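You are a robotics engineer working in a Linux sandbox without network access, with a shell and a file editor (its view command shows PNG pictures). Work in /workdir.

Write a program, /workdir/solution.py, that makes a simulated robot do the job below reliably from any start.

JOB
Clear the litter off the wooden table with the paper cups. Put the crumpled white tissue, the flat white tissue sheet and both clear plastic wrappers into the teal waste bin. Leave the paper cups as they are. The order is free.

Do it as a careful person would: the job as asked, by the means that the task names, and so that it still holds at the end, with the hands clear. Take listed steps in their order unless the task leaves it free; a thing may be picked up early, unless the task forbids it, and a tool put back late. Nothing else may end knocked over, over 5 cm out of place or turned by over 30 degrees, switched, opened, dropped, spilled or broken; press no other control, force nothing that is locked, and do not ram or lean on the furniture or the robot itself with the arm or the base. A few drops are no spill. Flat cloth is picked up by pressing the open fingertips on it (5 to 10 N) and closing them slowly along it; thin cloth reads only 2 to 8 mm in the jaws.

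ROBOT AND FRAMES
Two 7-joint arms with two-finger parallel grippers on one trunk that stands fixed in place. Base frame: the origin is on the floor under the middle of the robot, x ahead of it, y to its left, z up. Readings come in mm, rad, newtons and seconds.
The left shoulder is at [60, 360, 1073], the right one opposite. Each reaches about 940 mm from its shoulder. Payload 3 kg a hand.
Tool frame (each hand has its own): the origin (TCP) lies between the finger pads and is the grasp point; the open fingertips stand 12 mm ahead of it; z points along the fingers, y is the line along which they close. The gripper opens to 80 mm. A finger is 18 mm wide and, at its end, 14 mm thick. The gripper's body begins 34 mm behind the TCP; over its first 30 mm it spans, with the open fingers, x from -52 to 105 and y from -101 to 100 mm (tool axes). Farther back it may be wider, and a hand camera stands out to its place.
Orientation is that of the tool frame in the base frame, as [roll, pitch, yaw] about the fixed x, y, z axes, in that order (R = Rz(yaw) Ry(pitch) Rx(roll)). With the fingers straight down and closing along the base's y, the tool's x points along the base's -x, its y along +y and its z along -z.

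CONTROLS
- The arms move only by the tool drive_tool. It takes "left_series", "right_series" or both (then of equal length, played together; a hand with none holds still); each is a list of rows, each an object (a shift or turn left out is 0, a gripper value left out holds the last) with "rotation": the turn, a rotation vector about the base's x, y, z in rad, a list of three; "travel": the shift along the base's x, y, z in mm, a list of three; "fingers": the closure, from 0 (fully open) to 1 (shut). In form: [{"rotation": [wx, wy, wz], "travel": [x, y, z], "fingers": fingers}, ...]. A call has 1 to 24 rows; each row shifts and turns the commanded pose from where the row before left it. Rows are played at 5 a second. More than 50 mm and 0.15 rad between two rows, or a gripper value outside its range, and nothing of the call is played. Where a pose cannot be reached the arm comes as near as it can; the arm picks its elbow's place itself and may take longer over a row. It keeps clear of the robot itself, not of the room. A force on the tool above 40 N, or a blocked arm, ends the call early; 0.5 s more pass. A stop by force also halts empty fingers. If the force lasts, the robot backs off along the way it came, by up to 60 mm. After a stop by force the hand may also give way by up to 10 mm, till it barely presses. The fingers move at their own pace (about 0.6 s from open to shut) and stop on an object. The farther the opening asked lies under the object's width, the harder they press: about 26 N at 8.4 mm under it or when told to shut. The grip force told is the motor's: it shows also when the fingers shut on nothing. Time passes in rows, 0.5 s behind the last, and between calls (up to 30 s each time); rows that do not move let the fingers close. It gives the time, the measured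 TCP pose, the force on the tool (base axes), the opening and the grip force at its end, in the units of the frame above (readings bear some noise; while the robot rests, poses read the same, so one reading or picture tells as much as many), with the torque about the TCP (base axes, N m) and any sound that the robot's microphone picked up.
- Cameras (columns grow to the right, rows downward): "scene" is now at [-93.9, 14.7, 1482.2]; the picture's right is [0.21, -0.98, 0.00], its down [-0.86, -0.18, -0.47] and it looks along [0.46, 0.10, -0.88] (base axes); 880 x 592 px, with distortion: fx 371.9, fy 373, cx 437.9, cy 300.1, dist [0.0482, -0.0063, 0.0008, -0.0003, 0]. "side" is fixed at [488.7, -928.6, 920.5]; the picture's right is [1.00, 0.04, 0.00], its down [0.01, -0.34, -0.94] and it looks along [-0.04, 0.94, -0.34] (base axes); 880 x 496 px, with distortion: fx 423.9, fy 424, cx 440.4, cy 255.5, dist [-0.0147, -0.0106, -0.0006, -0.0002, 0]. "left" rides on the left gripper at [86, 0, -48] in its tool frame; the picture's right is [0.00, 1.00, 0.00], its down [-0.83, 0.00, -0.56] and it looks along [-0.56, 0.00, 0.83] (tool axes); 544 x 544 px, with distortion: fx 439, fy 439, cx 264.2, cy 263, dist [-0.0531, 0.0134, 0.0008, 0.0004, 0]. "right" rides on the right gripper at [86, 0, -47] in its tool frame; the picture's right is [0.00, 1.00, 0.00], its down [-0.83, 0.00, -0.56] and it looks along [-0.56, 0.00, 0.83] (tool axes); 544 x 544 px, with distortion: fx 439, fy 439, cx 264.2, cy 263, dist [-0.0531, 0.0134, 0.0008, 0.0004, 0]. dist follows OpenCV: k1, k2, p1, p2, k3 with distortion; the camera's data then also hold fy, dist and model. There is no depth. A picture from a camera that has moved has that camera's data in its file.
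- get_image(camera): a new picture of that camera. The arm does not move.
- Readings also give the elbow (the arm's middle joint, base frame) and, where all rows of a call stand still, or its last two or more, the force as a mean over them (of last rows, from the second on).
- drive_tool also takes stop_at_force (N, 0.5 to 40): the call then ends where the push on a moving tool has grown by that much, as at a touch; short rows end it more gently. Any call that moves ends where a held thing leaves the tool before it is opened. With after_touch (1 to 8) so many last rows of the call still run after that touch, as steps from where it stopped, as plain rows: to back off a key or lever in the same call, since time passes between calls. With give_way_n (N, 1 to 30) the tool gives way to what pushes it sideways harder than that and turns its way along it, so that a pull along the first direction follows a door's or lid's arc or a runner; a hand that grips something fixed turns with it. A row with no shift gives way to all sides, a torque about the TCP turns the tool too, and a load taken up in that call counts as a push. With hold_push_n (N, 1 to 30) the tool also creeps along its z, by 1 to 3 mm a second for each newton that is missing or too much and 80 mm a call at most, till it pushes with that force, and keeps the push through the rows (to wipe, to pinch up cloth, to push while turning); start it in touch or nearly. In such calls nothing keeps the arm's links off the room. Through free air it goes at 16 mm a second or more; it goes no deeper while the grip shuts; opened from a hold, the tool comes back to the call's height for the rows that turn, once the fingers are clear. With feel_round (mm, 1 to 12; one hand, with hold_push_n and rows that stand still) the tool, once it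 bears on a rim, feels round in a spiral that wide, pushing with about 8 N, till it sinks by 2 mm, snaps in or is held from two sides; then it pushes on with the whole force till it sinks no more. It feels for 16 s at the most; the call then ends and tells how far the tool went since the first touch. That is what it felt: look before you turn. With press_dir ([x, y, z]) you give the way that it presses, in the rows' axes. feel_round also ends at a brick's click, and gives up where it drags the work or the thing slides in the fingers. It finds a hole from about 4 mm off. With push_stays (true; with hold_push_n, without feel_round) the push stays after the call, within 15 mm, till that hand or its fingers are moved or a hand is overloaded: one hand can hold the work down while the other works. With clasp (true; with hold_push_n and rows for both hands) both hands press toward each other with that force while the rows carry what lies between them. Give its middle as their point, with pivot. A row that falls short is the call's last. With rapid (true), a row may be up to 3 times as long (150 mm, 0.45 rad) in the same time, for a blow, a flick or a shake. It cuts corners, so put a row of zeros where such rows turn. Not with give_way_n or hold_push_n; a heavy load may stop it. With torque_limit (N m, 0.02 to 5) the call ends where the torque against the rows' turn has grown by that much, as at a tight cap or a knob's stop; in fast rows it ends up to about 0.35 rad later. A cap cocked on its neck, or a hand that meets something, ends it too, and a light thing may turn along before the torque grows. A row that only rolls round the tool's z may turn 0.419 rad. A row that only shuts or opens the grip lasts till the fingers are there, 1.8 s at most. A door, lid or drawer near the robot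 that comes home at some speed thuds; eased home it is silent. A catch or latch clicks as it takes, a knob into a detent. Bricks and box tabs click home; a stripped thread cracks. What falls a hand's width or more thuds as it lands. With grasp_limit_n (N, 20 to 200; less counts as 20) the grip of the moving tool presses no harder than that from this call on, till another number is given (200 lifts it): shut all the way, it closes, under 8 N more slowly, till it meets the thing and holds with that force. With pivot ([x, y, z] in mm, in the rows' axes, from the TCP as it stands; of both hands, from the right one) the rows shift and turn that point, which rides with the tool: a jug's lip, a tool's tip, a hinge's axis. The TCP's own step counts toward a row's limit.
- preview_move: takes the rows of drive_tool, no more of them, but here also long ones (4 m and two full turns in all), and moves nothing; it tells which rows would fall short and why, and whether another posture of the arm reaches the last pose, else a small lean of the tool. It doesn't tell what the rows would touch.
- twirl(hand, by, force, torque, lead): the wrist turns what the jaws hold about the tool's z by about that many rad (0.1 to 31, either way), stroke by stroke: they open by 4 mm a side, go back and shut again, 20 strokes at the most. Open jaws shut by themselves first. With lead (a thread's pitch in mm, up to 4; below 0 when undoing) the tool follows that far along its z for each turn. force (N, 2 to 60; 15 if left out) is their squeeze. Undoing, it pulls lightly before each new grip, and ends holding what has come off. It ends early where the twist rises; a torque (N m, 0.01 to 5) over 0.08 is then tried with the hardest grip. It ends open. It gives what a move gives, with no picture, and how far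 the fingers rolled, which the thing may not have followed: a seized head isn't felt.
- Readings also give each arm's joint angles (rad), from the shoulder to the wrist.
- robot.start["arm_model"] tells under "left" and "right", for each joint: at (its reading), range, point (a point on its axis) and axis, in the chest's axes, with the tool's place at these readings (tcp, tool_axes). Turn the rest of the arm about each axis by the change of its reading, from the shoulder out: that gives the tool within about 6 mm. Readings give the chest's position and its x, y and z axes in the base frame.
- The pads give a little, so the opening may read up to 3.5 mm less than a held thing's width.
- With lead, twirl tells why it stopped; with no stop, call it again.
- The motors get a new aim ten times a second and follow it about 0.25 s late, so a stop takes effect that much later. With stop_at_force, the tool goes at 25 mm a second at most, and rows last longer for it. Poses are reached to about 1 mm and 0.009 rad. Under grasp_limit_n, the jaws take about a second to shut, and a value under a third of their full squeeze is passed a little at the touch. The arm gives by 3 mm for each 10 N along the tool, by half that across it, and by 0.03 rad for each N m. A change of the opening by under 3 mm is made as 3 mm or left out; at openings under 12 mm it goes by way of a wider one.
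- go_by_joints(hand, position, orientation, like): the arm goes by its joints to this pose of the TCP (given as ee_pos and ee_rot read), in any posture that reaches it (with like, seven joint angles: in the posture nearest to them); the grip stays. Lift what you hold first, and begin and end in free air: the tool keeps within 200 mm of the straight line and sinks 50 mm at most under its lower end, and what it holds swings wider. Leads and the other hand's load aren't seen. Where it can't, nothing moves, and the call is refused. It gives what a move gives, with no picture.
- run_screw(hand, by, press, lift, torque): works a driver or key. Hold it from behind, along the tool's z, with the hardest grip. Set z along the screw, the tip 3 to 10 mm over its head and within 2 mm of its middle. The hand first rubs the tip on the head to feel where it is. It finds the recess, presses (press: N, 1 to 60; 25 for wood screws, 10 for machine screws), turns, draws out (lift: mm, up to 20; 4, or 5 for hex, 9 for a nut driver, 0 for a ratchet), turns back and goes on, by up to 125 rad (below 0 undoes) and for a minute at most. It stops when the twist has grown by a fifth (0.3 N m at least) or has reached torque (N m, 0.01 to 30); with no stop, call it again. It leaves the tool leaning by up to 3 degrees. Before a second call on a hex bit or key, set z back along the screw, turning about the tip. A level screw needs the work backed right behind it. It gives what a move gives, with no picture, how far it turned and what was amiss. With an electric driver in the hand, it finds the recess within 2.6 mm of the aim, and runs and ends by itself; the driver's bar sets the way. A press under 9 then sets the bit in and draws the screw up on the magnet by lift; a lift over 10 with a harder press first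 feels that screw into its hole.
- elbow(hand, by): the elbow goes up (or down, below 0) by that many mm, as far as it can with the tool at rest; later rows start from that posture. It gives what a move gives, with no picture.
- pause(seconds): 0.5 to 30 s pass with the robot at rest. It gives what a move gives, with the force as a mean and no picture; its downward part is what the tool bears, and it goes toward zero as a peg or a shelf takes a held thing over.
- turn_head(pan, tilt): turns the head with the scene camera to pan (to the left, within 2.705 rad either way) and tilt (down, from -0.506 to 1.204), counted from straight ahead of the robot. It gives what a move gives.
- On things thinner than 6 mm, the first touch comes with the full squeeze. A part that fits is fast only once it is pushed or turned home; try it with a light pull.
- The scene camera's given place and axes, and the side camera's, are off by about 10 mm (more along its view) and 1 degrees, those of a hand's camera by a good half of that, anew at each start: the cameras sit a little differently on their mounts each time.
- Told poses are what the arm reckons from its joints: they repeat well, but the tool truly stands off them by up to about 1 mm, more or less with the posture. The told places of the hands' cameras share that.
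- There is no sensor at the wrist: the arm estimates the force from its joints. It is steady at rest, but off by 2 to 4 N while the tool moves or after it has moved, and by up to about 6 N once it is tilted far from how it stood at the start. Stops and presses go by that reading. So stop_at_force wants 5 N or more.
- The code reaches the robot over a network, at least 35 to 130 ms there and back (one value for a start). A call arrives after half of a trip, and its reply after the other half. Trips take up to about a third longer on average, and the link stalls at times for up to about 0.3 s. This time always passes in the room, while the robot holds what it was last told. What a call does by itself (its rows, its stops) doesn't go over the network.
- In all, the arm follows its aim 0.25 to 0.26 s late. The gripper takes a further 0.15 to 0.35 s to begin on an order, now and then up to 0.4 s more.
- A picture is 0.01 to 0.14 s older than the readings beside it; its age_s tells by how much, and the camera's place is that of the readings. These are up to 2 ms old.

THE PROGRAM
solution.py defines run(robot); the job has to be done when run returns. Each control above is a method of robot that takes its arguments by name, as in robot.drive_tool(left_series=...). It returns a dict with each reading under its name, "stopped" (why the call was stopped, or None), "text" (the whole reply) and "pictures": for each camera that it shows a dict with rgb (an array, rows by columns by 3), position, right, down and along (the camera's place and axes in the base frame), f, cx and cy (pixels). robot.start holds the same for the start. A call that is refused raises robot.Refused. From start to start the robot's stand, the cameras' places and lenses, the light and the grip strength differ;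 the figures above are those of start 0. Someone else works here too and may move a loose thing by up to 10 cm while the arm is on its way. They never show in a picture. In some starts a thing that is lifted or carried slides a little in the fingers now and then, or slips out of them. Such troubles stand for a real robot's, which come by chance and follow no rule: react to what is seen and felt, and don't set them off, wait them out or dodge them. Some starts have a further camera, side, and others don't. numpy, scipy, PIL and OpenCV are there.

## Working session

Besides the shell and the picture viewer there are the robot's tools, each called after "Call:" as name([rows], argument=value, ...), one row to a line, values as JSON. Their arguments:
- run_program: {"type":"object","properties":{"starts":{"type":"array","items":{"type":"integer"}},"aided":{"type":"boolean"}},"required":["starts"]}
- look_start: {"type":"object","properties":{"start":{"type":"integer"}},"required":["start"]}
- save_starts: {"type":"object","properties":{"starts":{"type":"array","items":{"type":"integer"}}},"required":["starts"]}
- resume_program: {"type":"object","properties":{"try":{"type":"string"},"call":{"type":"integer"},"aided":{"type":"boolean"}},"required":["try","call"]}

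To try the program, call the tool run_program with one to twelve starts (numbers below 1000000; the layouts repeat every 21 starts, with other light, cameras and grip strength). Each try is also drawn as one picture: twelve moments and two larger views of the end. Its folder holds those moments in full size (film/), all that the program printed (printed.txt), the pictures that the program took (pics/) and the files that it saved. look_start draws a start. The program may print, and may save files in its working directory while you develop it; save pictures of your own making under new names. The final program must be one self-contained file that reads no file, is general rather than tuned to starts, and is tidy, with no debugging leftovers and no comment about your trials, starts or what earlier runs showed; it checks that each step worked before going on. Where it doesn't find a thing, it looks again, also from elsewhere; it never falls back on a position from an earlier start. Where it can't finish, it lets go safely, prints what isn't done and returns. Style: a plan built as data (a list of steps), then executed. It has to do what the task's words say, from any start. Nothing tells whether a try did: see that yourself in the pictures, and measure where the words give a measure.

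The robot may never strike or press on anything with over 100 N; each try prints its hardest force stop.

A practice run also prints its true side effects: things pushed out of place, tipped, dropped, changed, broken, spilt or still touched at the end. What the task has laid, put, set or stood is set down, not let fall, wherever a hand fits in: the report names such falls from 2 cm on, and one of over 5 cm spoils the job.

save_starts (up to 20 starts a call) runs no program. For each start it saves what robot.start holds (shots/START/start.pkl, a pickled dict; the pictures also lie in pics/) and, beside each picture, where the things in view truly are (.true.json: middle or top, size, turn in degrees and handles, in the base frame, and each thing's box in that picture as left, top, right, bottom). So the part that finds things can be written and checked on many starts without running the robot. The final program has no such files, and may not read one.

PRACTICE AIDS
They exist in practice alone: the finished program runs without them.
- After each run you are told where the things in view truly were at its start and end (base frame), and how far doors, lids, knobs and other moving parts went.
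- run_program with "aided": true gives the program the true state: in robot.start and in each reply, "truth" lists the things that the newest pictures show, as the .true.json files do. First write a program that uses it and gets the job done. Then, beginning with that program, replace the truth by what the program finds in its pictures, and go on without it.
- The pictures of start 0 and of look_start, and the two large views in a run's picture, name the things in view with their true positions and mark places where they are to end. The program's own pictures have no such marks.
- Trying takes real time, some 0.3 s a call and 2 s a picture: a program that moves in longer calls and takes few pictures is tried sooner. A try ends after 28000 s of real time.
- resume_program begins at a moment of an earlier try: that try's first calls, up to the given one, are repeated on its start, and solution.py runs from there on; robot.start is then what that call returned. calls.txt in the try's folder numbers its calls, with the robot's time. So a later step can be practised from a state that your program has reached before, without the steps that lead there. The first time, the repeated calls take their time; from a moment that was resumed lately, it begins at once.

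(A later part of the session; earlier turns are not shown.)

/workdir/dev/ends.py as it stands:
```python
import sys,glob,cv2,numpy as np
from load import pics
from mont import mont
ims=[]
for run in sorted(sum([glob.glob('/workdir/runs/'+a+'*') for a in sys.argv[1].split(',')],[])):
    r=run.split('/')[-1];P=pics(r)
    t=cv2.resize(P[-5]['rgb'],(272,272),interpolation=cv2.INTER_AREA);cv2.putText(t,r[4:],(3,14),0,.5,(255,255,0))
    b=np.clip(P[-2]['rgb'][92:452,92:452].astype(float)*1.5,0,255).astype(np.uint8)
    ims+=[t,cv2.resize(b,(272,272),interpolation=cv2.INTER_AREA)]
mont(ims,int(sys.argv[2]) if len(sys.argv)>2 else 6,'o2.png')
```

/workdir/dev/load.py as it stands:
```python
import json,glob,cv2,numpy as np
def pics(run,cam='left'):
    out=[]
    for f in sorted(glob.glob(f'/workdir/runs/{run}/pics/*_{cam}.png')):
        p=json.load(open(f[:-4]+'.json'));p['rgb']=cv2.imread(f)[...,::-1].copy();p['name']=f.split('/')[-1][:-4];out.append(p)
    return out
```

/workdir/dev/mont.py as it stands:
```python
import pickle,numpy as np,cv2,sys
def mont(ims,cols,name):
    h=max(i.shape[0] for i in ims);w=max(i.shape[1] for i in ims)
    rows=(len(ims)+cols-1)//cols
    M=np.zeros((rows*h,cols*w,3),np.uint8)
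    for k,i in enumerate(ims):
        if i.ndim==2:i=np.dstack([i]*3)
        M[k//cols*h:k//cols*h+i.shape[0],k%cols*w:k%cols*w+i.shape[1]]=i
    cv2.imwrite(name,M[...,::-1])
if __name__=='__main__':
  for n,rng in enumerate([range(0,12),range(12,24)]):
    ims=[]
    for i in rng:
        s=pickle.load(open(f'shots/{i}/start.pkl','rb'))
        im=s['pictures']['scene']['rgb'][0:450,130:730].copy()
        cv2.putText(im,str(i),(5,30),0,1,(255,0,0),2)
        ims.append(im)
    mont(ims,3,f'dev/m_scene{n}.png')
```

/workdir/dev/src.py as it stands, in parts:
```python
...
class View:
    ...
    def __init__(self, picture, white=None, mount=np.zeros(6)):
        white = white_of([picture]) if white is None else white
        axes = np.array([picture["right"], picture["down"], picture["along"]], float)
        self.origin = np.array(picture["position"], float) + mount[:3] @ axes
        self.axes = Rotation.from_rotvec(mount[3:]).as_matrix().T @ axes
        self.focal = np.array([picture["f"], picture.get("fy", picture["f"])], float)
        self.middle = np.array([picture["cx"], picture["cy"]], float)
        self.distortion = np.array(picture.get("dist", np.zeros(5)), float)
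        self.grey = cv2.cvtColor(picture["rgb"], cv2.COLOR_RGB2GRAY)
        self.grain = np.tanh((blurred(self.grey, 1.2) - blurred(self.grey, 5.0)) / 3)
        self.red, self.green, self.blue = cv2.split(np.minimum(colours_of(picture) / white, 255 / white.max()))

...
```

Call:
run_program(starts=[315,316,317,318,319,320,321,322,323,324,325,326])

```text
start 315: the program ran to its end; ended at 278 s after 191 calls; force stops 0; side effects: none; picture: runs/023_start315/film.png
truly, at the start (base frame, mm): crumpled tissue middle [578.0, 72.0, 726.0]; teal waste bin middle [395.0, -172.0, 165.0], turned -90.0 degrees; clear plastic wrapper middle [592.0, 212.0, 715.0], its own corners [[547.0, 254.0, 724.0], [530.0, 212.0, 711.0], [628.0, 163.0, 718.0], [652.0, 202.0, 716.0]], 79% lying open; tissue sheet middle [701.0, 145.0, 714.0], its own corners [[626.0, 180.0, 711.0], [643.0, 94.0, 722.0], [771.0, 131.0, 720.0], [760.0, 198.0, 710.0]], 90% lying open; clear plastic wrapper middle [745.0, 210.0, 719.0], its own corners [[737.0, 253.0, 726.0], [704.0, 237.0, 725.0], [750.0, 160.0, 722.0], [771.0, 176.0, 713.0]], 73% lying open; paper cup middle [543.0, 414.0, 743.0], turned 153.0 degrees; paper cup middle [545.0, 418.0, 742.0], turned 153.0 degrees; paper cup middle [548.0, 423.0, 742.0], turned 153.0 degrees; paper cup middle [551.0, 428.0, 741.0], turned 153.0 degrees; paper cup middle [696.0, 404.0, 741.0], turned -22.0 degrees; paper cup middle [598.0, 532.0, 758.0], turned -56.0 degrees; paper cup middle [598.0, 532.0, 753.0], turned -56.0 degrees; paper cup middle [705.0, 488.0, 742.0], turned -117.0 degrees; paper cup middle [713.0, 484.0, 742.0], turned 80.0 degrees; paper cup middle [722.0, 481.0, 741.0], turned -145.0 degrees; paper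 cup middle [791.0, 349.0, 743.0], turned 9.0 degrees
truly, at the end (base frame, mm): 
Done: move the arms out of the head camera's way.
Done: find the table with the cups.
Done: measure the table.
Done: find the bin.
Done: put both wrappers into the bin.
Done: put the crumpled and the flat tissue into the bin.
Done: make sure that no litter is left on the table.
Done: make sure that nothing hangs on the bin's rim.
Done: draw the hand back.

start 316: the program ran to its end; ended at 267 s after 195 calls; force stops 0; side effects: none; picture: runs/023_start316/film.png
truly, at the start (base frame, mm): crumpled tissue middle [528.0, 22.0, 726.0]; teal waste bin middle [345.0, -222.0, 165.0], turned -90.0 degrees; clear plastic wrapper middle [542.0, 162.0, 715.0], its own corners [[497.0, 204.0, 724.0], [480.0, 162.0, 711.0], [578.0, 113.0, 718.0], [602.0, 152.0, 716.0]], 79% lying open; tissue sheet middle [651.0, 95.0, 714.0], its own corners [[576.0, 130.0, 711.0], [593.0, 44.0, 722.0], [721.0, 81.0, 720.0], [710.0, 148.0, 710.0]], 90% lying open; clear plastic wrapper middle [695.0, 160.0, 719.0], its own corners [[687.0, 203.0, 726.0], [654.0, 187.0, 725.0], [700.0, 110.0, 722.0], [721.0, 126.0, 713.0]], 73% lying open; paper cup middle [646.0, 354.0, 741.0], turned -22.0 degrees; paper cup middle [655.0, 438.0, 742.0], turned -117.0 degrees; paper cup middle [680.0, 504.0, 795.0], turned -175.0 degrees; paper cup middle [663.0, 434.0, 742.0], turned 80.0 degrees; paper cup middle [501.0, 378.0, 741.0], turned 153.0 degrees; paper cup middle [672.0, 431.0, 741.0], turned -145.0 degrees; paper cup middle [498.0, 373.0, 742.0], turned 153.0 degrees; paper cup middle [495.0, 368.0, 742.0], turned 153.0 degrees; paper cup middle [681.0, 509.0, 794.0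], turned -74.0 degrees; paper cup middle [493.0, 364.0, 743.0], turned 153.0 degrees; paper cup middle [548.0, 482.0, 758.0], turned -56.0 degrees
truly, at the end (base frame, mm): 
Done: move the arms out of the head camera's way.
Done: find the table with the cups.
Done: measure the table.
Done: find the bin.
Done: put both wrappers into the bin.
Done: put the crumpled and the flat tissue into the bin.
Done: make sure that no litter is left on the table.
Done: make sure that nothing hangs on the bin's rim.
Done: draw the hand back.

start 317: the program ran to its end; ended at 280 s after 187 calls; force stops 0; side effects: none; picture: runs/023_start317/film.png
truly, at the start (base frame, mm): crumpled tissue middle [528.0, 72.0, 726.0]; teal waste bin middle [345.0, -172.0, 165.0], turned -90.0 degrees; clear plastic wrapper middle [542.0, 212.0, 715.0], its own corners [[497.0, 254.0, 724.0], [480.0, 212.0, 711.0], [578.0, 163.0, 718.0], [602.0, 202.0, 716.0]], 79% lying open; tissue sheet middle [651.0, 145.0, 714.0], its own corners [[576.0, 180.0, 711.0], [593.0, 94.0, 722.0], [721.0, 131.0, 720.0], [710.0, 198.0, 710.0]], 90% lying open; clear plastic wrapper middle [695.0, 210.0, 719.0], its own corners [[687.0, 253.0, 726.0], [654.0, 237.0, 725.0], [700.0, 160.0, 722.0], [721.0, 176.0, 713.0]], 73% lying open; paper cup middle [493.0, 414.0, 743.0], turned 153.0 degrees; paper cup middle [495.0, 418.0, 742.0], turned 153.0 degrees; paper cup middle [498.0, 423.0, 742.0], turned 153.0 degrees; paper cup middle [501.0, 428.0, 741.0], turned 153.0 degrees; paper cup middle [646.0, 404.0, 741.0], turned -22.0 degrees; paper cup middle [548.0, 532.0, 758.0], turned -56.0 degrees; paper cup middle [548.0, 532.0, 753.0], turned -56.0 degrees; paper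 cup middle [655.0, 488.0, 742.0], turned -117.0 degrees; paper cup middle [663.0, 484.0, 742.0], turned 80.0 degrees; paper cup middle [672.0, 481.0, 741.0], turned -145.0 degrees; paper cup middle [680.0, 554.0, 795.0], turned -175.0 degrees
truly, at the end (base frame, mm): 
Done: move the arms out of the head camera's way.
Done: find the table with the cups.
Done: measure the table.
Done: find the bin.
Done: put both wrappers into the bin.
Done: put the crumpled and the flat tissue into the bin.
Done: make sure that no litter is left on the table.
Done: make sure that nothing hangs on the bin's rim.
Done: draw the hand back.

start 318: the program ran to its end; ended at 278 s after 195 calls; force stops 0; side effects: none; picture: runs/023_start318/film.png
truly, at the start (base frame, mm): 
truly, at the end (base frame, mm): 
Done: move the arms out of the head camera's way.
Done: find the table with the cups.
Done: measure the table.
Done: find the bin.
Done: put both wrappers into the bin.
Done: put the crumpled and the flat tissue into the bin.
Done: make sure that no litter is left on the table.
Done: make sure that nothing hangs on the bin's rim.
Done: draw the hand back.

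start 319: the program ran to its end; ended at 270 s after 195 calls; force stops 0; side effects: none; picture: runs/023_start319/film.png
truly, at the start (base frame, mm): crumpled tissue middle [528.0, 22.0, 726.0]; teal waste bin middle [345.0, -222.0, 165.0], turned -90.0 degrees; clear plastic wrapper middle [542.0, 162.0, 715.0], its own corners [[497.0, 204.0, 724.0], [480.0, 162.0, 711.0], [578.0, 113.0, 718.0], [602.0, 152.0, 716.0]], 79% lying open; tissue sheet middle [651.0, 95.0, 714.0], its own corners [[576.0, 130.0, 711.0], [593.0, 44.0, 722.0], [721.0, 81.0, 720.0], [710.0, 148.0, 710.0]], 90% lying open; clear plastic wrapper middle [695.0, 160.0, 719.0], its own corners [[687.0, 203.0, 726.0], [654.0, 187.0, 725.0], [700.0, 110.0, 722.0], [721.0, 126.0, 713.0]], 73% lying open; paper cup middle [493.0, 364.0, 743.0], turned 153.0 degrees; paper cup middle [495.0, 368.0, 742.0], turned 153.0 degrees; paper cup middle [498.0, 373.0, 742.0], turned 153.0 degrees; paper cup middle [501.0, 378.0, 741.0], turned 153.0 degrees; paper cup middle [646.0, 354.0, 741.0], turned -22.0 degrees; paper cup middle [548.0, 482.0, 758.0], turned -56.0 degrees; paper cup middle [548.0, 482.0, 753.0], turned -56.0 degrees; paper cup middle [655.0, 438.0, 742.0], turned -117.0 degrees; paper cup middle [663.0, 434.0, 742.0], turned 80.0 degrees; paper cup middle [672.0, 431.0, 741.0], turned -145.0 degrees; paper cup middle [741.0, 299.0, 743.0], turned 9.0 degrees
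truly, at the end (base frame, mm): 
Done: move the arms out of the head camera's way.
Done: find the table with the cups.
Done: measure the table.
Done: find the bin.
Done: put both wrappers into the bin.
Done: put the crumpled and the flat tissue into the bin.
Done: make sure that no litter is left on the table.
Done: make sure that nothing hangs on the bin's rim.
Done: draw the hand back.

start 320: the program ran to its end; ended at 282 s after 187 calls; force stops 0; side effects: none; picture: runs/023_start320/film.png
truly, at the start (base frame, mm): crumpled tissue middle [528.0, 72.0, 726.0]; teal waste bin middle [345.0, -172.0, 165.0], turned -90.0 degrees; clear plastic wrapper middle [542.0, 212.0, 715.0], its own corners [[497.0, 254.0, 724.0], [480.0, 212.0, 711.0], [578.0, 163.0, 718.0], [602.0, 202.0, 716.0]], 79% lying open; tissue sheet middle [651.0, 145.0, 714.0], its own corners [[576.0, 180.0, 711.0], [593.0, 94.0, 722.0], [721.0, 131.0, 720.0], [710.0, 198.0, 710.0]], 90% lying open; clear plastic wrapper middle [695.0, 210.0, 719.0], its own corners [[687.0, 253.0, 726.0], [654.0, 237.0, 725.0], [700.0, 160.0, 722.0], [721.0, 176.0, 713.0]], 73% lying open; paper cup middle [493.0, 414.0, 743.0], turned 153.0 degrees; paper cup middle [495.0, 418.0, 742.0], turned 153.0 degrees; paper cup middle [498.0, 423.0, 742.0], turned 153.0 degrees; paper cup middle [501.0, 428.0, 741.0], turned 153.0 degrees; paper cup middle [646.0, 404.0, 741.0], turned -22.0 degrees; paper cup middle [548.0, 532.0, 758.0], turned -56.0 degrees; paper cup middle [741.0, 349.0, 743.0], turned 9.0 degrees; paper cup middle [548.0, 532.0, 753.0], turned -56.0 degrees; paper cup middle [741.0, 355.0, 743.0], turned 144.0 degrees; paper cup middle [741.0, 360.0,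 742.0], turned 144.0 degrees; paper cup middle [741.0, 365.0, 742.0], turned 32.0 degrees
truly, at the end (base frame, mm): 
Done: move the arms out of the head camera's way.
Done: find the table with the cups.
Done: measure the table.
Done: find the bin.
Done: put both wrappers into the bin.
Done: put the crumpled and the flat tissue into the bin.
Done: make sure that no litter is left on the table.
Done: make sure that nothing hangs on the bin's rim.
Done: draw the hand back.

start 321: the program ran to its end; ended at 275 s after 192 calls; force stops 0; side effects: none; picture: runs/023_start321/film.png
truly, at the start (base frame, mm): crumpled tissue middle [578.0, 72.0, 726.0]; teal waste bin middle [395.0, -172.0, 165.0], turned -90.0 degrees; clear plastic wrapper middle [592.0, 212.0, 715.0], its own corners [[547.0, 254.0, 724.0], [530.0, 212.0, 711.0], [628.0, 163.0, 718.0], [652.0, 202.0, 716.0]], 79% lying open; tissue sheet middle [701.0, 145.0, 714.0], its own corners [[626.0, 180.0, 711.0], [643.0, 94.0, 722.0], [771.0, 131.0, 720.0], [760.0, 198.0, 710.0]], 90% lying open; clear plastic wrapper middle [745.0, 210.0, 719.0], its own corners [[737.0, 253.0, 726.0], [704.0, 237.0, 725.0], [750.0, 160.0, 722.0], [771.0, 176.0, 713.0]], 73% lying open; paper cup middle [543.0, 414.0, 743.0], turned 153.0 degrees; paper cup middle [545.0, 418.0, 742.0], turned 153.0 degrees; paper cup middle [548.0, 423.0, 742.0], turned 153.0 degrees; paper cup middle [551.0, 428.0, 741.0], turned 153.0 degrees; paper cup middle [696.0, 404.0, 741.0], turned -22.0 degrees; paper cup middle [598.0, 532.0, 758.0], turned -56.0 degrees; paper cup middle [598.0, 532.0, 753.0], turned -56.0 degrees; paper cup middle [705.0, 488.0, 742.0], turned -117.0 degrees;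 paper cup middle [713.0, 484.0, 742.0], turned 80.0 degrees; paper cup middle [722.0, 481.0, 741.0], turned -145.0 degrees; paper cup middle [791.0, 349.0, 743.0], turned 9.0 degrees
truly, at the end (base frame, mm): 
Done: move the arms out of the head camera's way.
Done: find the table with the cups.
Done: measure the table.
Done: find the bin.
Done: put both wrappers into the bin.
Done: put the crumpled and the flat tissue into the bin.
Done: make sure that no litter is left on the table.
Done: make sure that nothing hangs on the bin's rim.
Done: draw the hand back.

start 322: the program ran to its end; ended at 263 s after 195 calls; force stops 0; side effects: none; picture: runs/023_start322/film.png
truly, at the start (base frame, mm): crumpled tissue middle [528.0, 22.0, 726.0]; teal waste bin middle [345.0, -222.0, 165.0], turned -90.0 degrees; clear plastic wrapper middle [542.0, 162.0, 715.0], its own corners [[497.0, 204.0, 724.0], [480.0, 162.0, 711.0], [578.0, 113.0, 718.0], [602.0, 152.0, 716.0]], 79% lying open; tissue sheet middle [651.0, 95.0, 714.0], its own corners [[576.0, 130.0, 711.0], [593.0, 44.0, 722.0], [721.0, 81.0, 720.0], [710.0, 148.0, 710.0]], 90% lying open; clear plastic wrapper middle [695.0, 160.0, 719.0], its own corners [[687.0, 203.0, 726.0], [654.0, 187.0, 725.0], [700.0, 110.0, 722.0], [721.0, 126.0, 713.0]], 73% lying open; paper cup middle [493.0, 364.0, 743.0], turned 153.0 degrees; paper cup middle [495.0, 368.0, 742.0], turned 153.0 degrees; paper cup middle [498.0, 373.0, 742.0], turned 153.0 degrees; paper cup middle [501.0, 378.0, 741.0], turned 153.0 degrees; paper cup middle [646.0, 354.0, 741.0], turned -22.0 degrees; paper cup middle [548.0, 482.0, 758.0], turned -56.0 degrees; paper cup middle [741.0, 299.0, 743.0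], turned 9.0 degrees; paper cup middle [548.0, 482.0, 753.0], turned -56.0 degrees; paper cup middle [741.0, 305.0, 743.0], turned 144.0 degrees; paper cup middle [741.0, 310.0, 742.0], turned 144.0 degrees; paper cup middle [741.0, 315.0, 742.0], turned 32.0 degrees
truly, at the end (base frame, mm): 
Done: move the arms out of the head camera's way.
Done: find the table with the cups.
Done: measure the table.
Done: find the bin.
Done: put both wrappers into the bin.
Done: put the crumpled and the flat tissue into the bin.
Done: make sure that no litter is left on the table.
Done: make sure that nothing hangs on the bin's rim.
Done: draw the hand back.

start 323: the program ran to its end; ended at 267 s after 187 calls; force stops 0; side effects: none; picture: runs/023_start323/film.png
truly, at the start (base frame, mm): crumpled tissue middle [528.0, 73.0, 726.0]; teal waste bin middle [345.0, -172.0, 165.0], turned -90.0 degrees; clear plastic wrapper middle [541.0, 212.0, 715.0], its own corners [[497.0, 254.0, 724.0], [480.0, 212.0, 711.0], [578.0, 163.0, 718.0], [602.0, 202.0, 716.0]], 79% lying open; tissue sheet middle [651.0, 145.0, 714.0], its own corners [[576.0, 180.0, 711.0], [593.0, 95.0, 722.0], [721.0, 131.0, 720.0], [710.0, 198.0, 710.0]], 90% lying open; clear plastic wrapper middle [695.0, 210.0, 719.0], its own corners [[687.0, 253.0, 726.0], [654.0, 238.0, 725.0], [700.0, 160.0, 722.0], [721.0, 176.0, 713.0]], 73% lying open; paper cup middle [493.0, 414.0, 743.0], turned 153.0 degrees; paper cup middle [495.0, 418.0, 742.0], turned 153.0 degrees; paper cup middle [498.0, 423.0, 742.0], turned 153.0 degrees; paper cup middle [501.0, 428.0, 741.0], turned 153.0 degrees; paper cup middle [548.0, 532.0, 758.0], turned -56.0 degrees; paper cup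 middle [548.0, 532.0, 753.0], turned -56.0 degrees; paper cup middle [646.0, 404.0, 741.0], turned -22.0 degrees; paper cup middle [655.0, 488.0, 742.0], turned -117.0 degrees; paper cup middle [663.0, 484.0, 742.0], turned 80.0 degrees; paper cup middle [671.0, 481.0, 741.0], turned -145.0 degrees; paper cup middle [680.0, 554.0, 795.0], turned -175.0 degrees
truly, at the end (base frame, mm): 
Done: move the arms out of the head camera's way.
Done: find the table with the cups.
Done: measure the table.
Done: find the bin.
Done: put both wrappers into the bin.
Done: put the crumpled and the flat tissue into the bin.
Done: make sure that no litter is left on the table.
Done: make sure that nothing hangs on the bin's rim.
Done: draw the hand back.

start 324: the program ran to its end; ended at 276 s after 199 calls; force stops 0; side effects: none; picture: runs/023_start324/film.png
truly, at the start (base frame, mm): crumpled tissue middle [528.0, 22.0, 726.0]; teal waste bin middle [345.0, -222.0, 165.0], turned -90.0 degrees; clear plastic wrapper middle [542.0, 162.0, 715.0], its own corners [[497.0, 204.0, 724.0], [480.0, 162.0, 711.0], [578.0, 113.0, 718.0], [602.0, 152.0, 716.0]], 79% lying open; tissue sheet middle [651.0, 95.0, 714.0], its own corners [[576.0, 130.0, 711.0], [593.0, 44.0, 722.0], [721.0, 81.0, 720.0], [710.0, 148.0, 710.0]], 90% lying open; clear plastic wrapper middle [695.0, 160.0, 719.0], its own corners [[687.0, 203.0, 726.0], [654.0, 187.0, 725.0], [700.0, 110.0, 722.0], [721.0, 126.0, 713.0]], 73% lying open; paper cup middle [493.0, 364.0, 743.0], turned 153.0 degrees; paper cup middle [495.0, 368.0, 742.0], turned 153.0 degrees; paper cup middle [498.0, 373.0, 742.0], turned 153.0 degrees; paper cup middle [501.0, 378.0, 741.0],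 turned 153.0 degrees; paper cup middle [646.0, 354.0, 741.0], turned -22.0 degrees; paper cup middle [548.0, 482.0, 758.0], turned -56.0 degrees; paper cup middle [741.0, 299.0, 743.0], turned 9.0 degrees; paper cup middle [548.0, 482.0, 753.0], turned -56.0 degrees; paper cup middle [741.0, 305.0, 743.0], turned 144.0 degrees; paper cup middle [741.0, 310.0, 742.0], turned 144.0 degrees; paper cup middle [741.0, 315.0, 742.0], turned 32.0 degrees
truly, at the end (base frame, mm): 
Done: move the arms out of the head camera's way.
Done: find the table with the cups.
Done: measure the table.
Done: find the bin.
Done: put both wrappers into the bin.
Done: put the crumpled and the flat tissue into the bin.
Done: make sure that no litter is left on the table.
Done: make sure that nothing hangs on the bin's rim.
Done: draw the hand back.

start 325: the program ran to its end; ended at 275 s after 187 calls; force stops 0; side effects: none; picture: runs/023_start325/film.png
truly, at the start (base frame, mm): crumpled tissue middle [528.0, 73.0, 726.0]; teal waste bin middle [345.0, -172.0, 165.0], turned -90.0 degrees; clear plastic wrapper middle [541.0, 212.0, 715.0], its own corners [[497.0, 254.0, 724.0], [480.0, 212.0, 711.0], [578.0, 163.0, 718.0], [602.0, 202.0, 716.0]], 79% lying open; tissue sheet middle [651.0, 145.0, 714.0], its own corners [[576.0, 180.0, 711.0], [593.0, 95.0, 722.0], [721.0, 131.0, 720.0], [710.0, 198.0, 710.0]], 90% lying open; clear plastic wrapper middle [695.0, 210.0, 719.0], its own corners [[687.0, 253.0, 726.0], [654.0, 238.0, 725.0], [700.0, 160.0, 722.0], [721.0, 176.0, 713.0]], 73% lying open; paper cup middle [493.0, 414.0, 743.0], turned 153.0 degrees; paper cup middle [495.0, 418.0, 742.0], turned 153.0 degrees; paper cup middle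 [498.0, 423.0, 742.0], turned 153.0 degrees; paper cup middle [501.0, 428.0, 741.0], turned 153.0 degrees; paper cup middle [548.0, 532.0, 758.0], turned -56.0 degrees; paper cup middle [548.0, 532.0, 753.0], turned -56.0 degrees; paper cup middle [646.0, 404.0, 741.0], turned -22.0 degrees; paper cup middle [655.0, 488.0, 742.0], turned -117.0 degrees; paper cup middle [663.0, 484.0, 742.0], turned 80.0 degrees; paper cup middle [671.0, 481.0, 741.0], turned -145.0 degrees; paper cup middle [535.0, 616.0, 764.0], turned -33.0 degrees
truly, at the end (base frame, mm): 
Done: move the arms out of the head camera's way.
Done: find the table with the cups.
Done: measure the table.
Done: find the bin.
Done: put both wrappers into the bin.
Done: put the crumpled and the flat tissue into the bin.
Done: make sure that no litter is left on the table.
Done: make sure that nothing hangs on the bin's rim.
Done: draw the hand back.

start 326: the program ran to its end; ended at 274 s after 187 calls; force stops 0; side effects: none; picture: runs/023_start326/film.png
truly, at the start (base frame, mm): crumpled tissue middle [528.0, 72.0, 726.0]; teal waste bin middle [345.0, -172.0, 165.0], turned -90.0 degrees; clear plastic wrapper middle [542.0, 212.0, 715.0], its own corners [[497.0, 254.0, 724.0], [480.0, 212.0, 711.0], [578.0, 163.0, 718.0], [602.0, 202.0, 716.0]], 79% lying open; tissue sheet middle [651.0, 145.0, 714.0], its own corners [[576.0, 180.0, 711.0], [593.0, 94.0, 722.0], [721.0, 131.0, 720.0], [710.0, 198.0, 710.0]], 90% lying open; clear plastic wrapper middle [695.0, 210.0, 719.0], its own corners [[687.0, 253.0, 726.0], [654.0, 237.0, 725.0], [700.0, 160.0, 722.0], [721.0, 176.0, 713.0]], 73% lying open; paper cup middle [493.0, 414.0, 743.0], turned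 153.0 degrees; paper cup middle [495.0, 418.0, 742.0], turned 153.0 degrees; paper cup middle [498.0, 423.0, 742.0], turned 153.0 degrees; paper cup middle [501.0, 428.0, 741.0], turned 153.0 degrees; paper cup middle [646.0, 404.0, 741.0], turned -22.0 degrees; paper cup middle [548.0, 532.0, 758.0], turned -56.0 degrees; paper cup middle [548.0, 532.0, 753.0], turned -56.0 degrees; paper cup middle [655.0, 488.0, 742.0], turned -117.0 degrees; paper cup middle [663.0, 484.0, 742.0], turned 80.0 degrees; paper cup middle [672.0, 481.0, 741.0], turned -145.0 degrees; paper cup middle [741.0, 349.0, 743.0], turned 9.0 degrees
truly, at the end (base frame, mm): 
Done: move the arms out of the head camera's way.
Done: find the table with the cups.
Done: measure the table.
Done: find the bin.
Done: put both wrappers into the bin.
Done: put the crumpled and the flat tissue into the bin.
Done: make sure that no litter is left on the table.
Done: make sure that nothing hangs on the bin's rim.
Done: draw the hand back.
```

```bash
cd /workdir/dev; python ends.py 023 6
```

```text
(no output)
```

View /workdir/dev/o2.png

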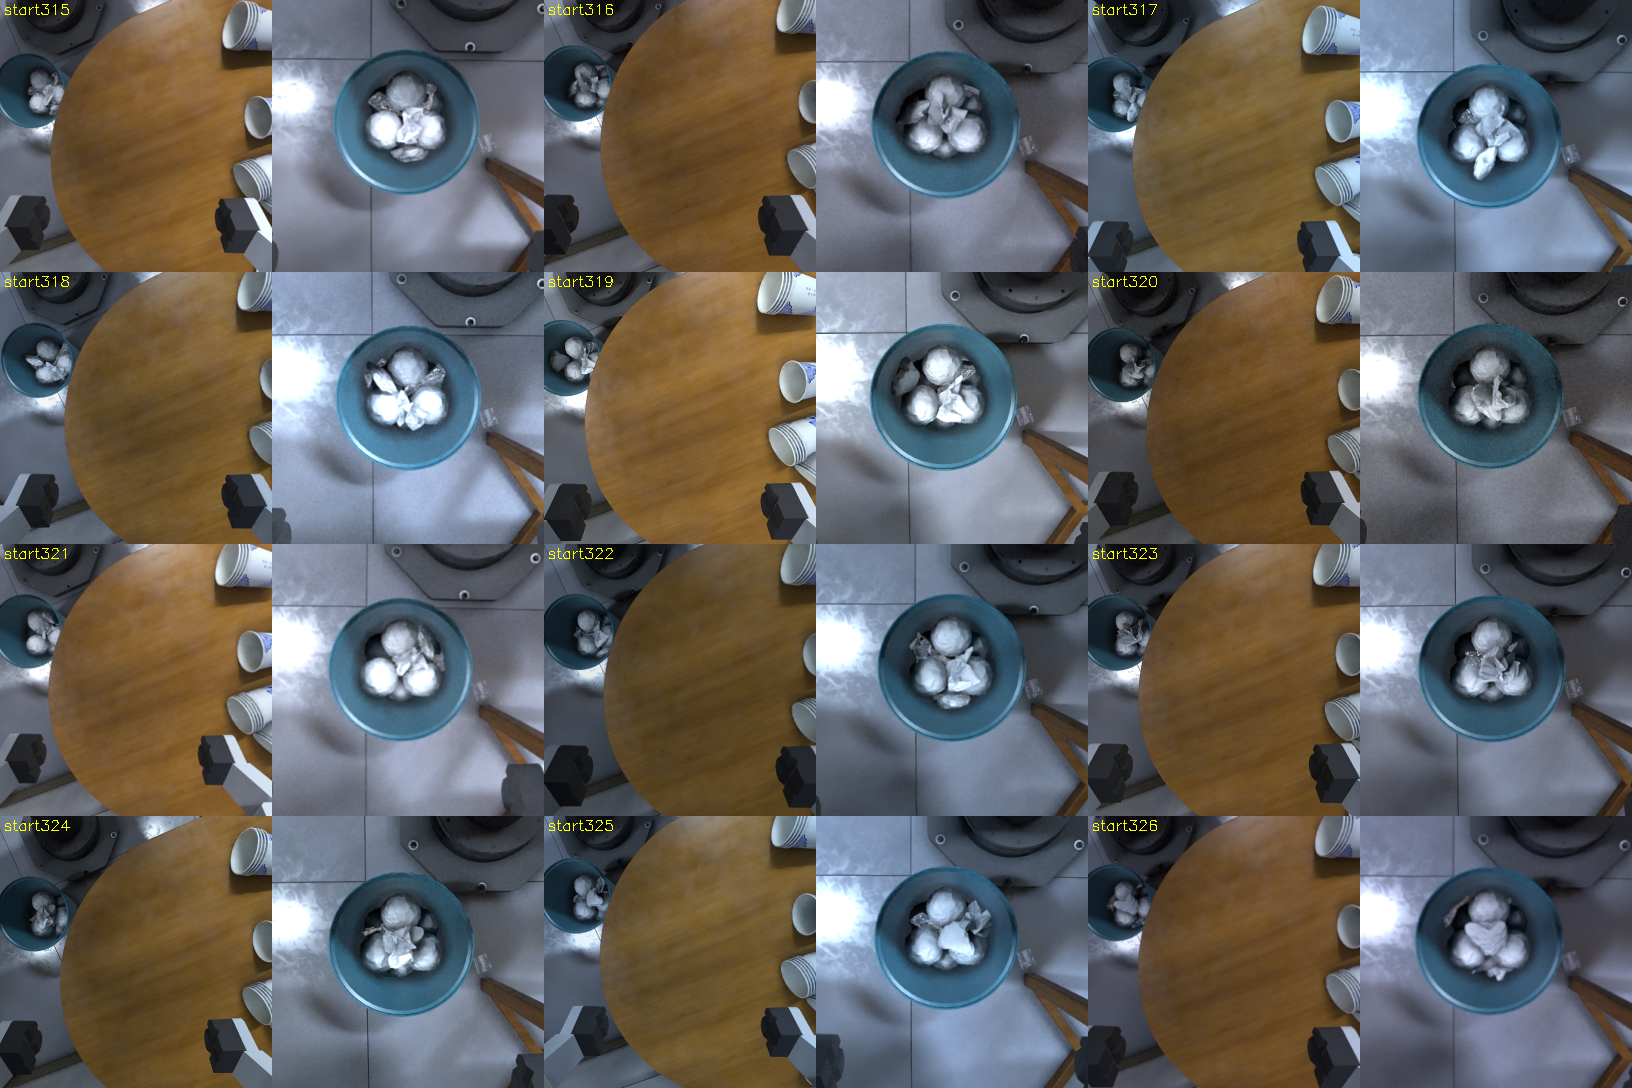

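View /workdir/runs/023_start318/film.png

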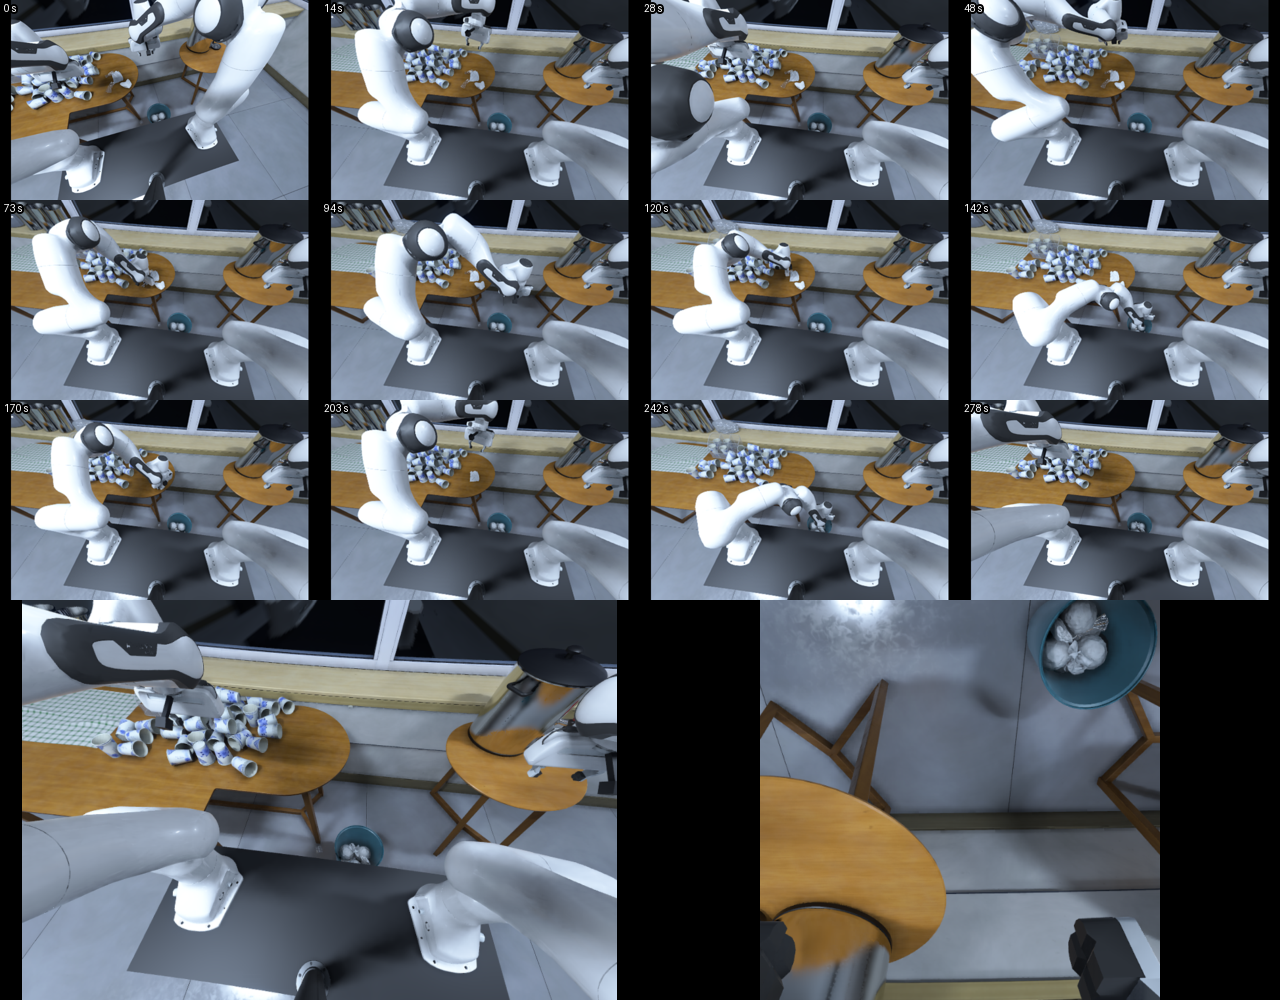

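```bash
cd /workdir/dev; cat > rel.py <<'E'
import sys,glob,cv2,numpy as np
from load import pics
from mont import mont
ims=[]
for run in sorted(glob.glob('/workdir/runs/'+sys.argv[1]+'*')):
    r=run.split('/')[-1];P=[p for p in pics(r) if p['rgb'].shape[:2]==(544,544) and p['position'][2]<650]
    print(r,len(P),[np.round(p['position']).tolist() for p in P][:1])
    for p in P:
        t=cv2.resize(np.clip(p['rgb']*1.3,0,255).astype(np.uint8),(200,200),interpolation=cv2.INTER_AREA);cv2.putText(t,r[9:],(3,14),0,.5,(255,255,0));ims.append(t)
mont(ims,8,'o3.png')
E
python rel.py 023; cmp src.py ../solution.py && cmp ../solution.py ../runs/023_start315/solution.py && echo same
```

```text
023_start315 4 [[308.0, -172.0, 484.0]]
023_start316 4 [[261.0, -231.0, 516.0]]
023_start317 4 [[258.0, -173.0, 469.0]]
023_start318 4 [[309.0, -174.0, 502.0]]
023_start319 4 [[259.0, -228.0, 514.0]]
023_start320 4 [[265.0, -178.0, 473.0]]
023_start321 4 [[316.0, -174.0, 504.0]]
023_start322 4 [[258.0, -223.0, 503.0]]
023_start323 4 [[260.0, -175.0, 474.0]]
023_start324 4 [[262.0, -228.0, 518.0]]
023_start325 4 [[262.0, -168.0, 474.0]]
023_start326 4 [[260.0, -175.0, 470.0]]
same
```

View /workdir/dev/o3.png

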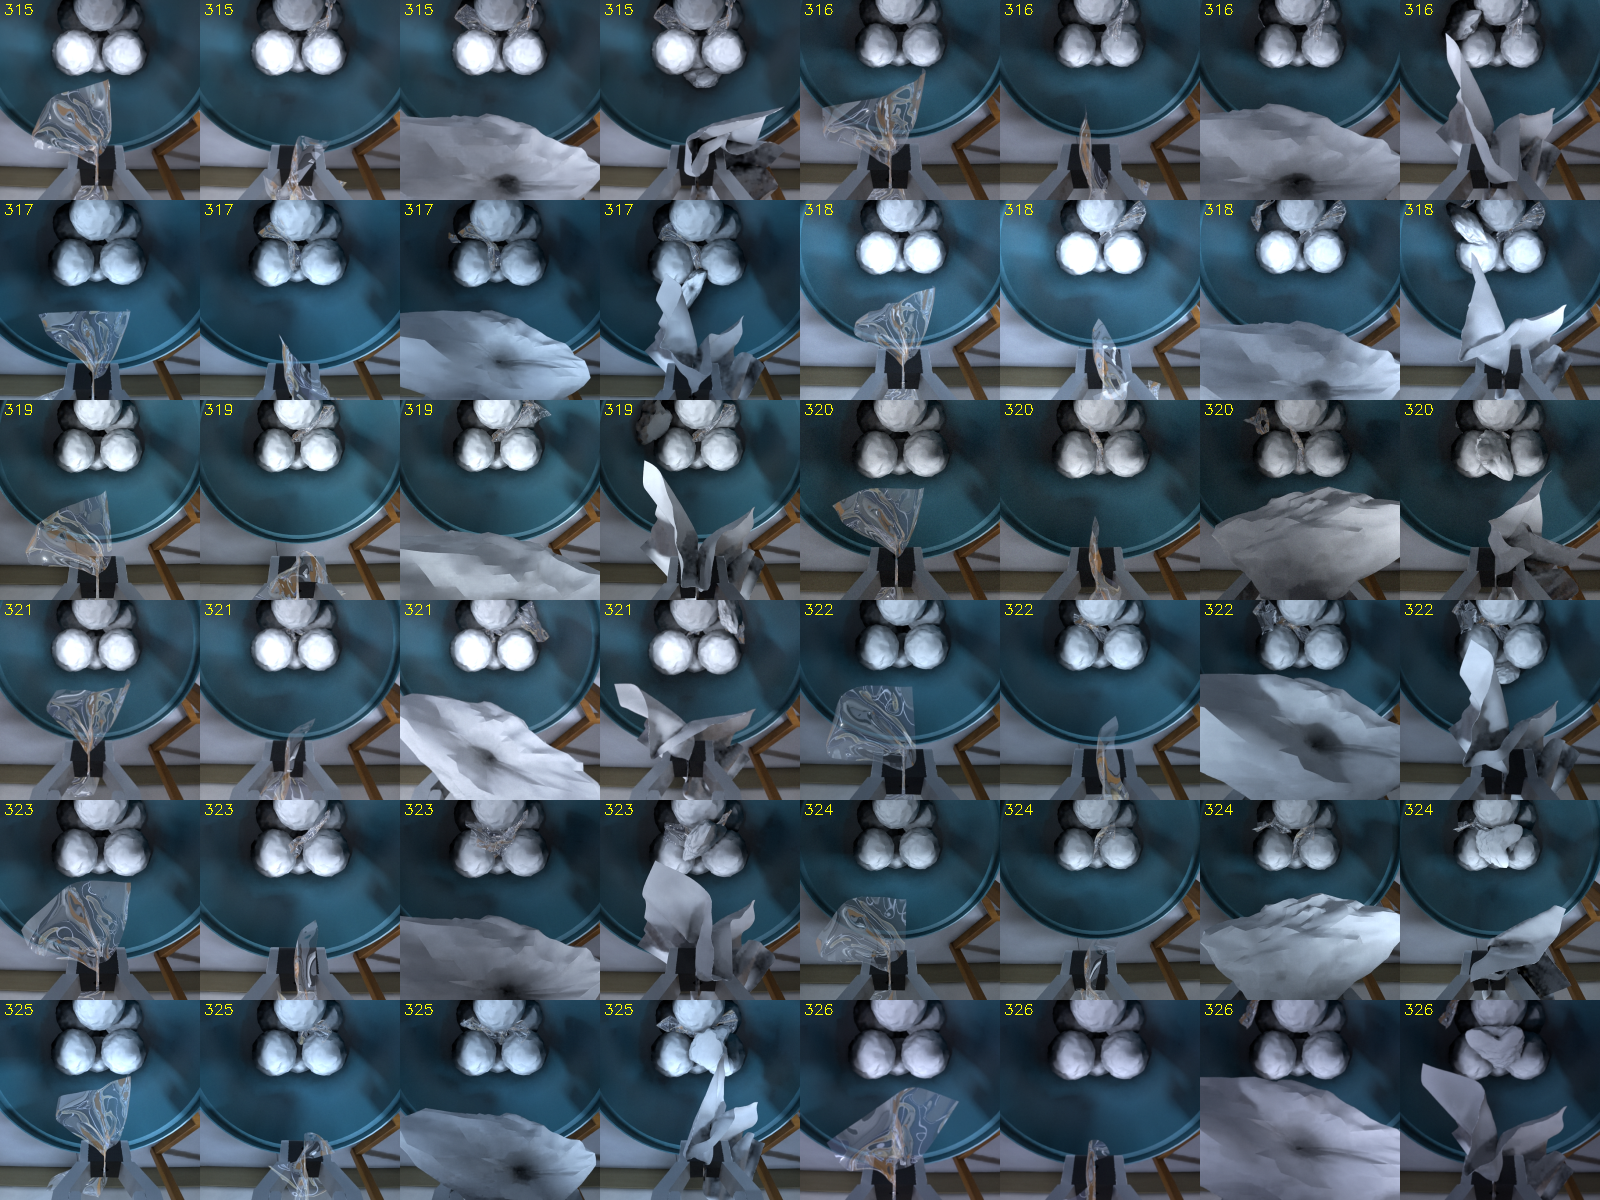

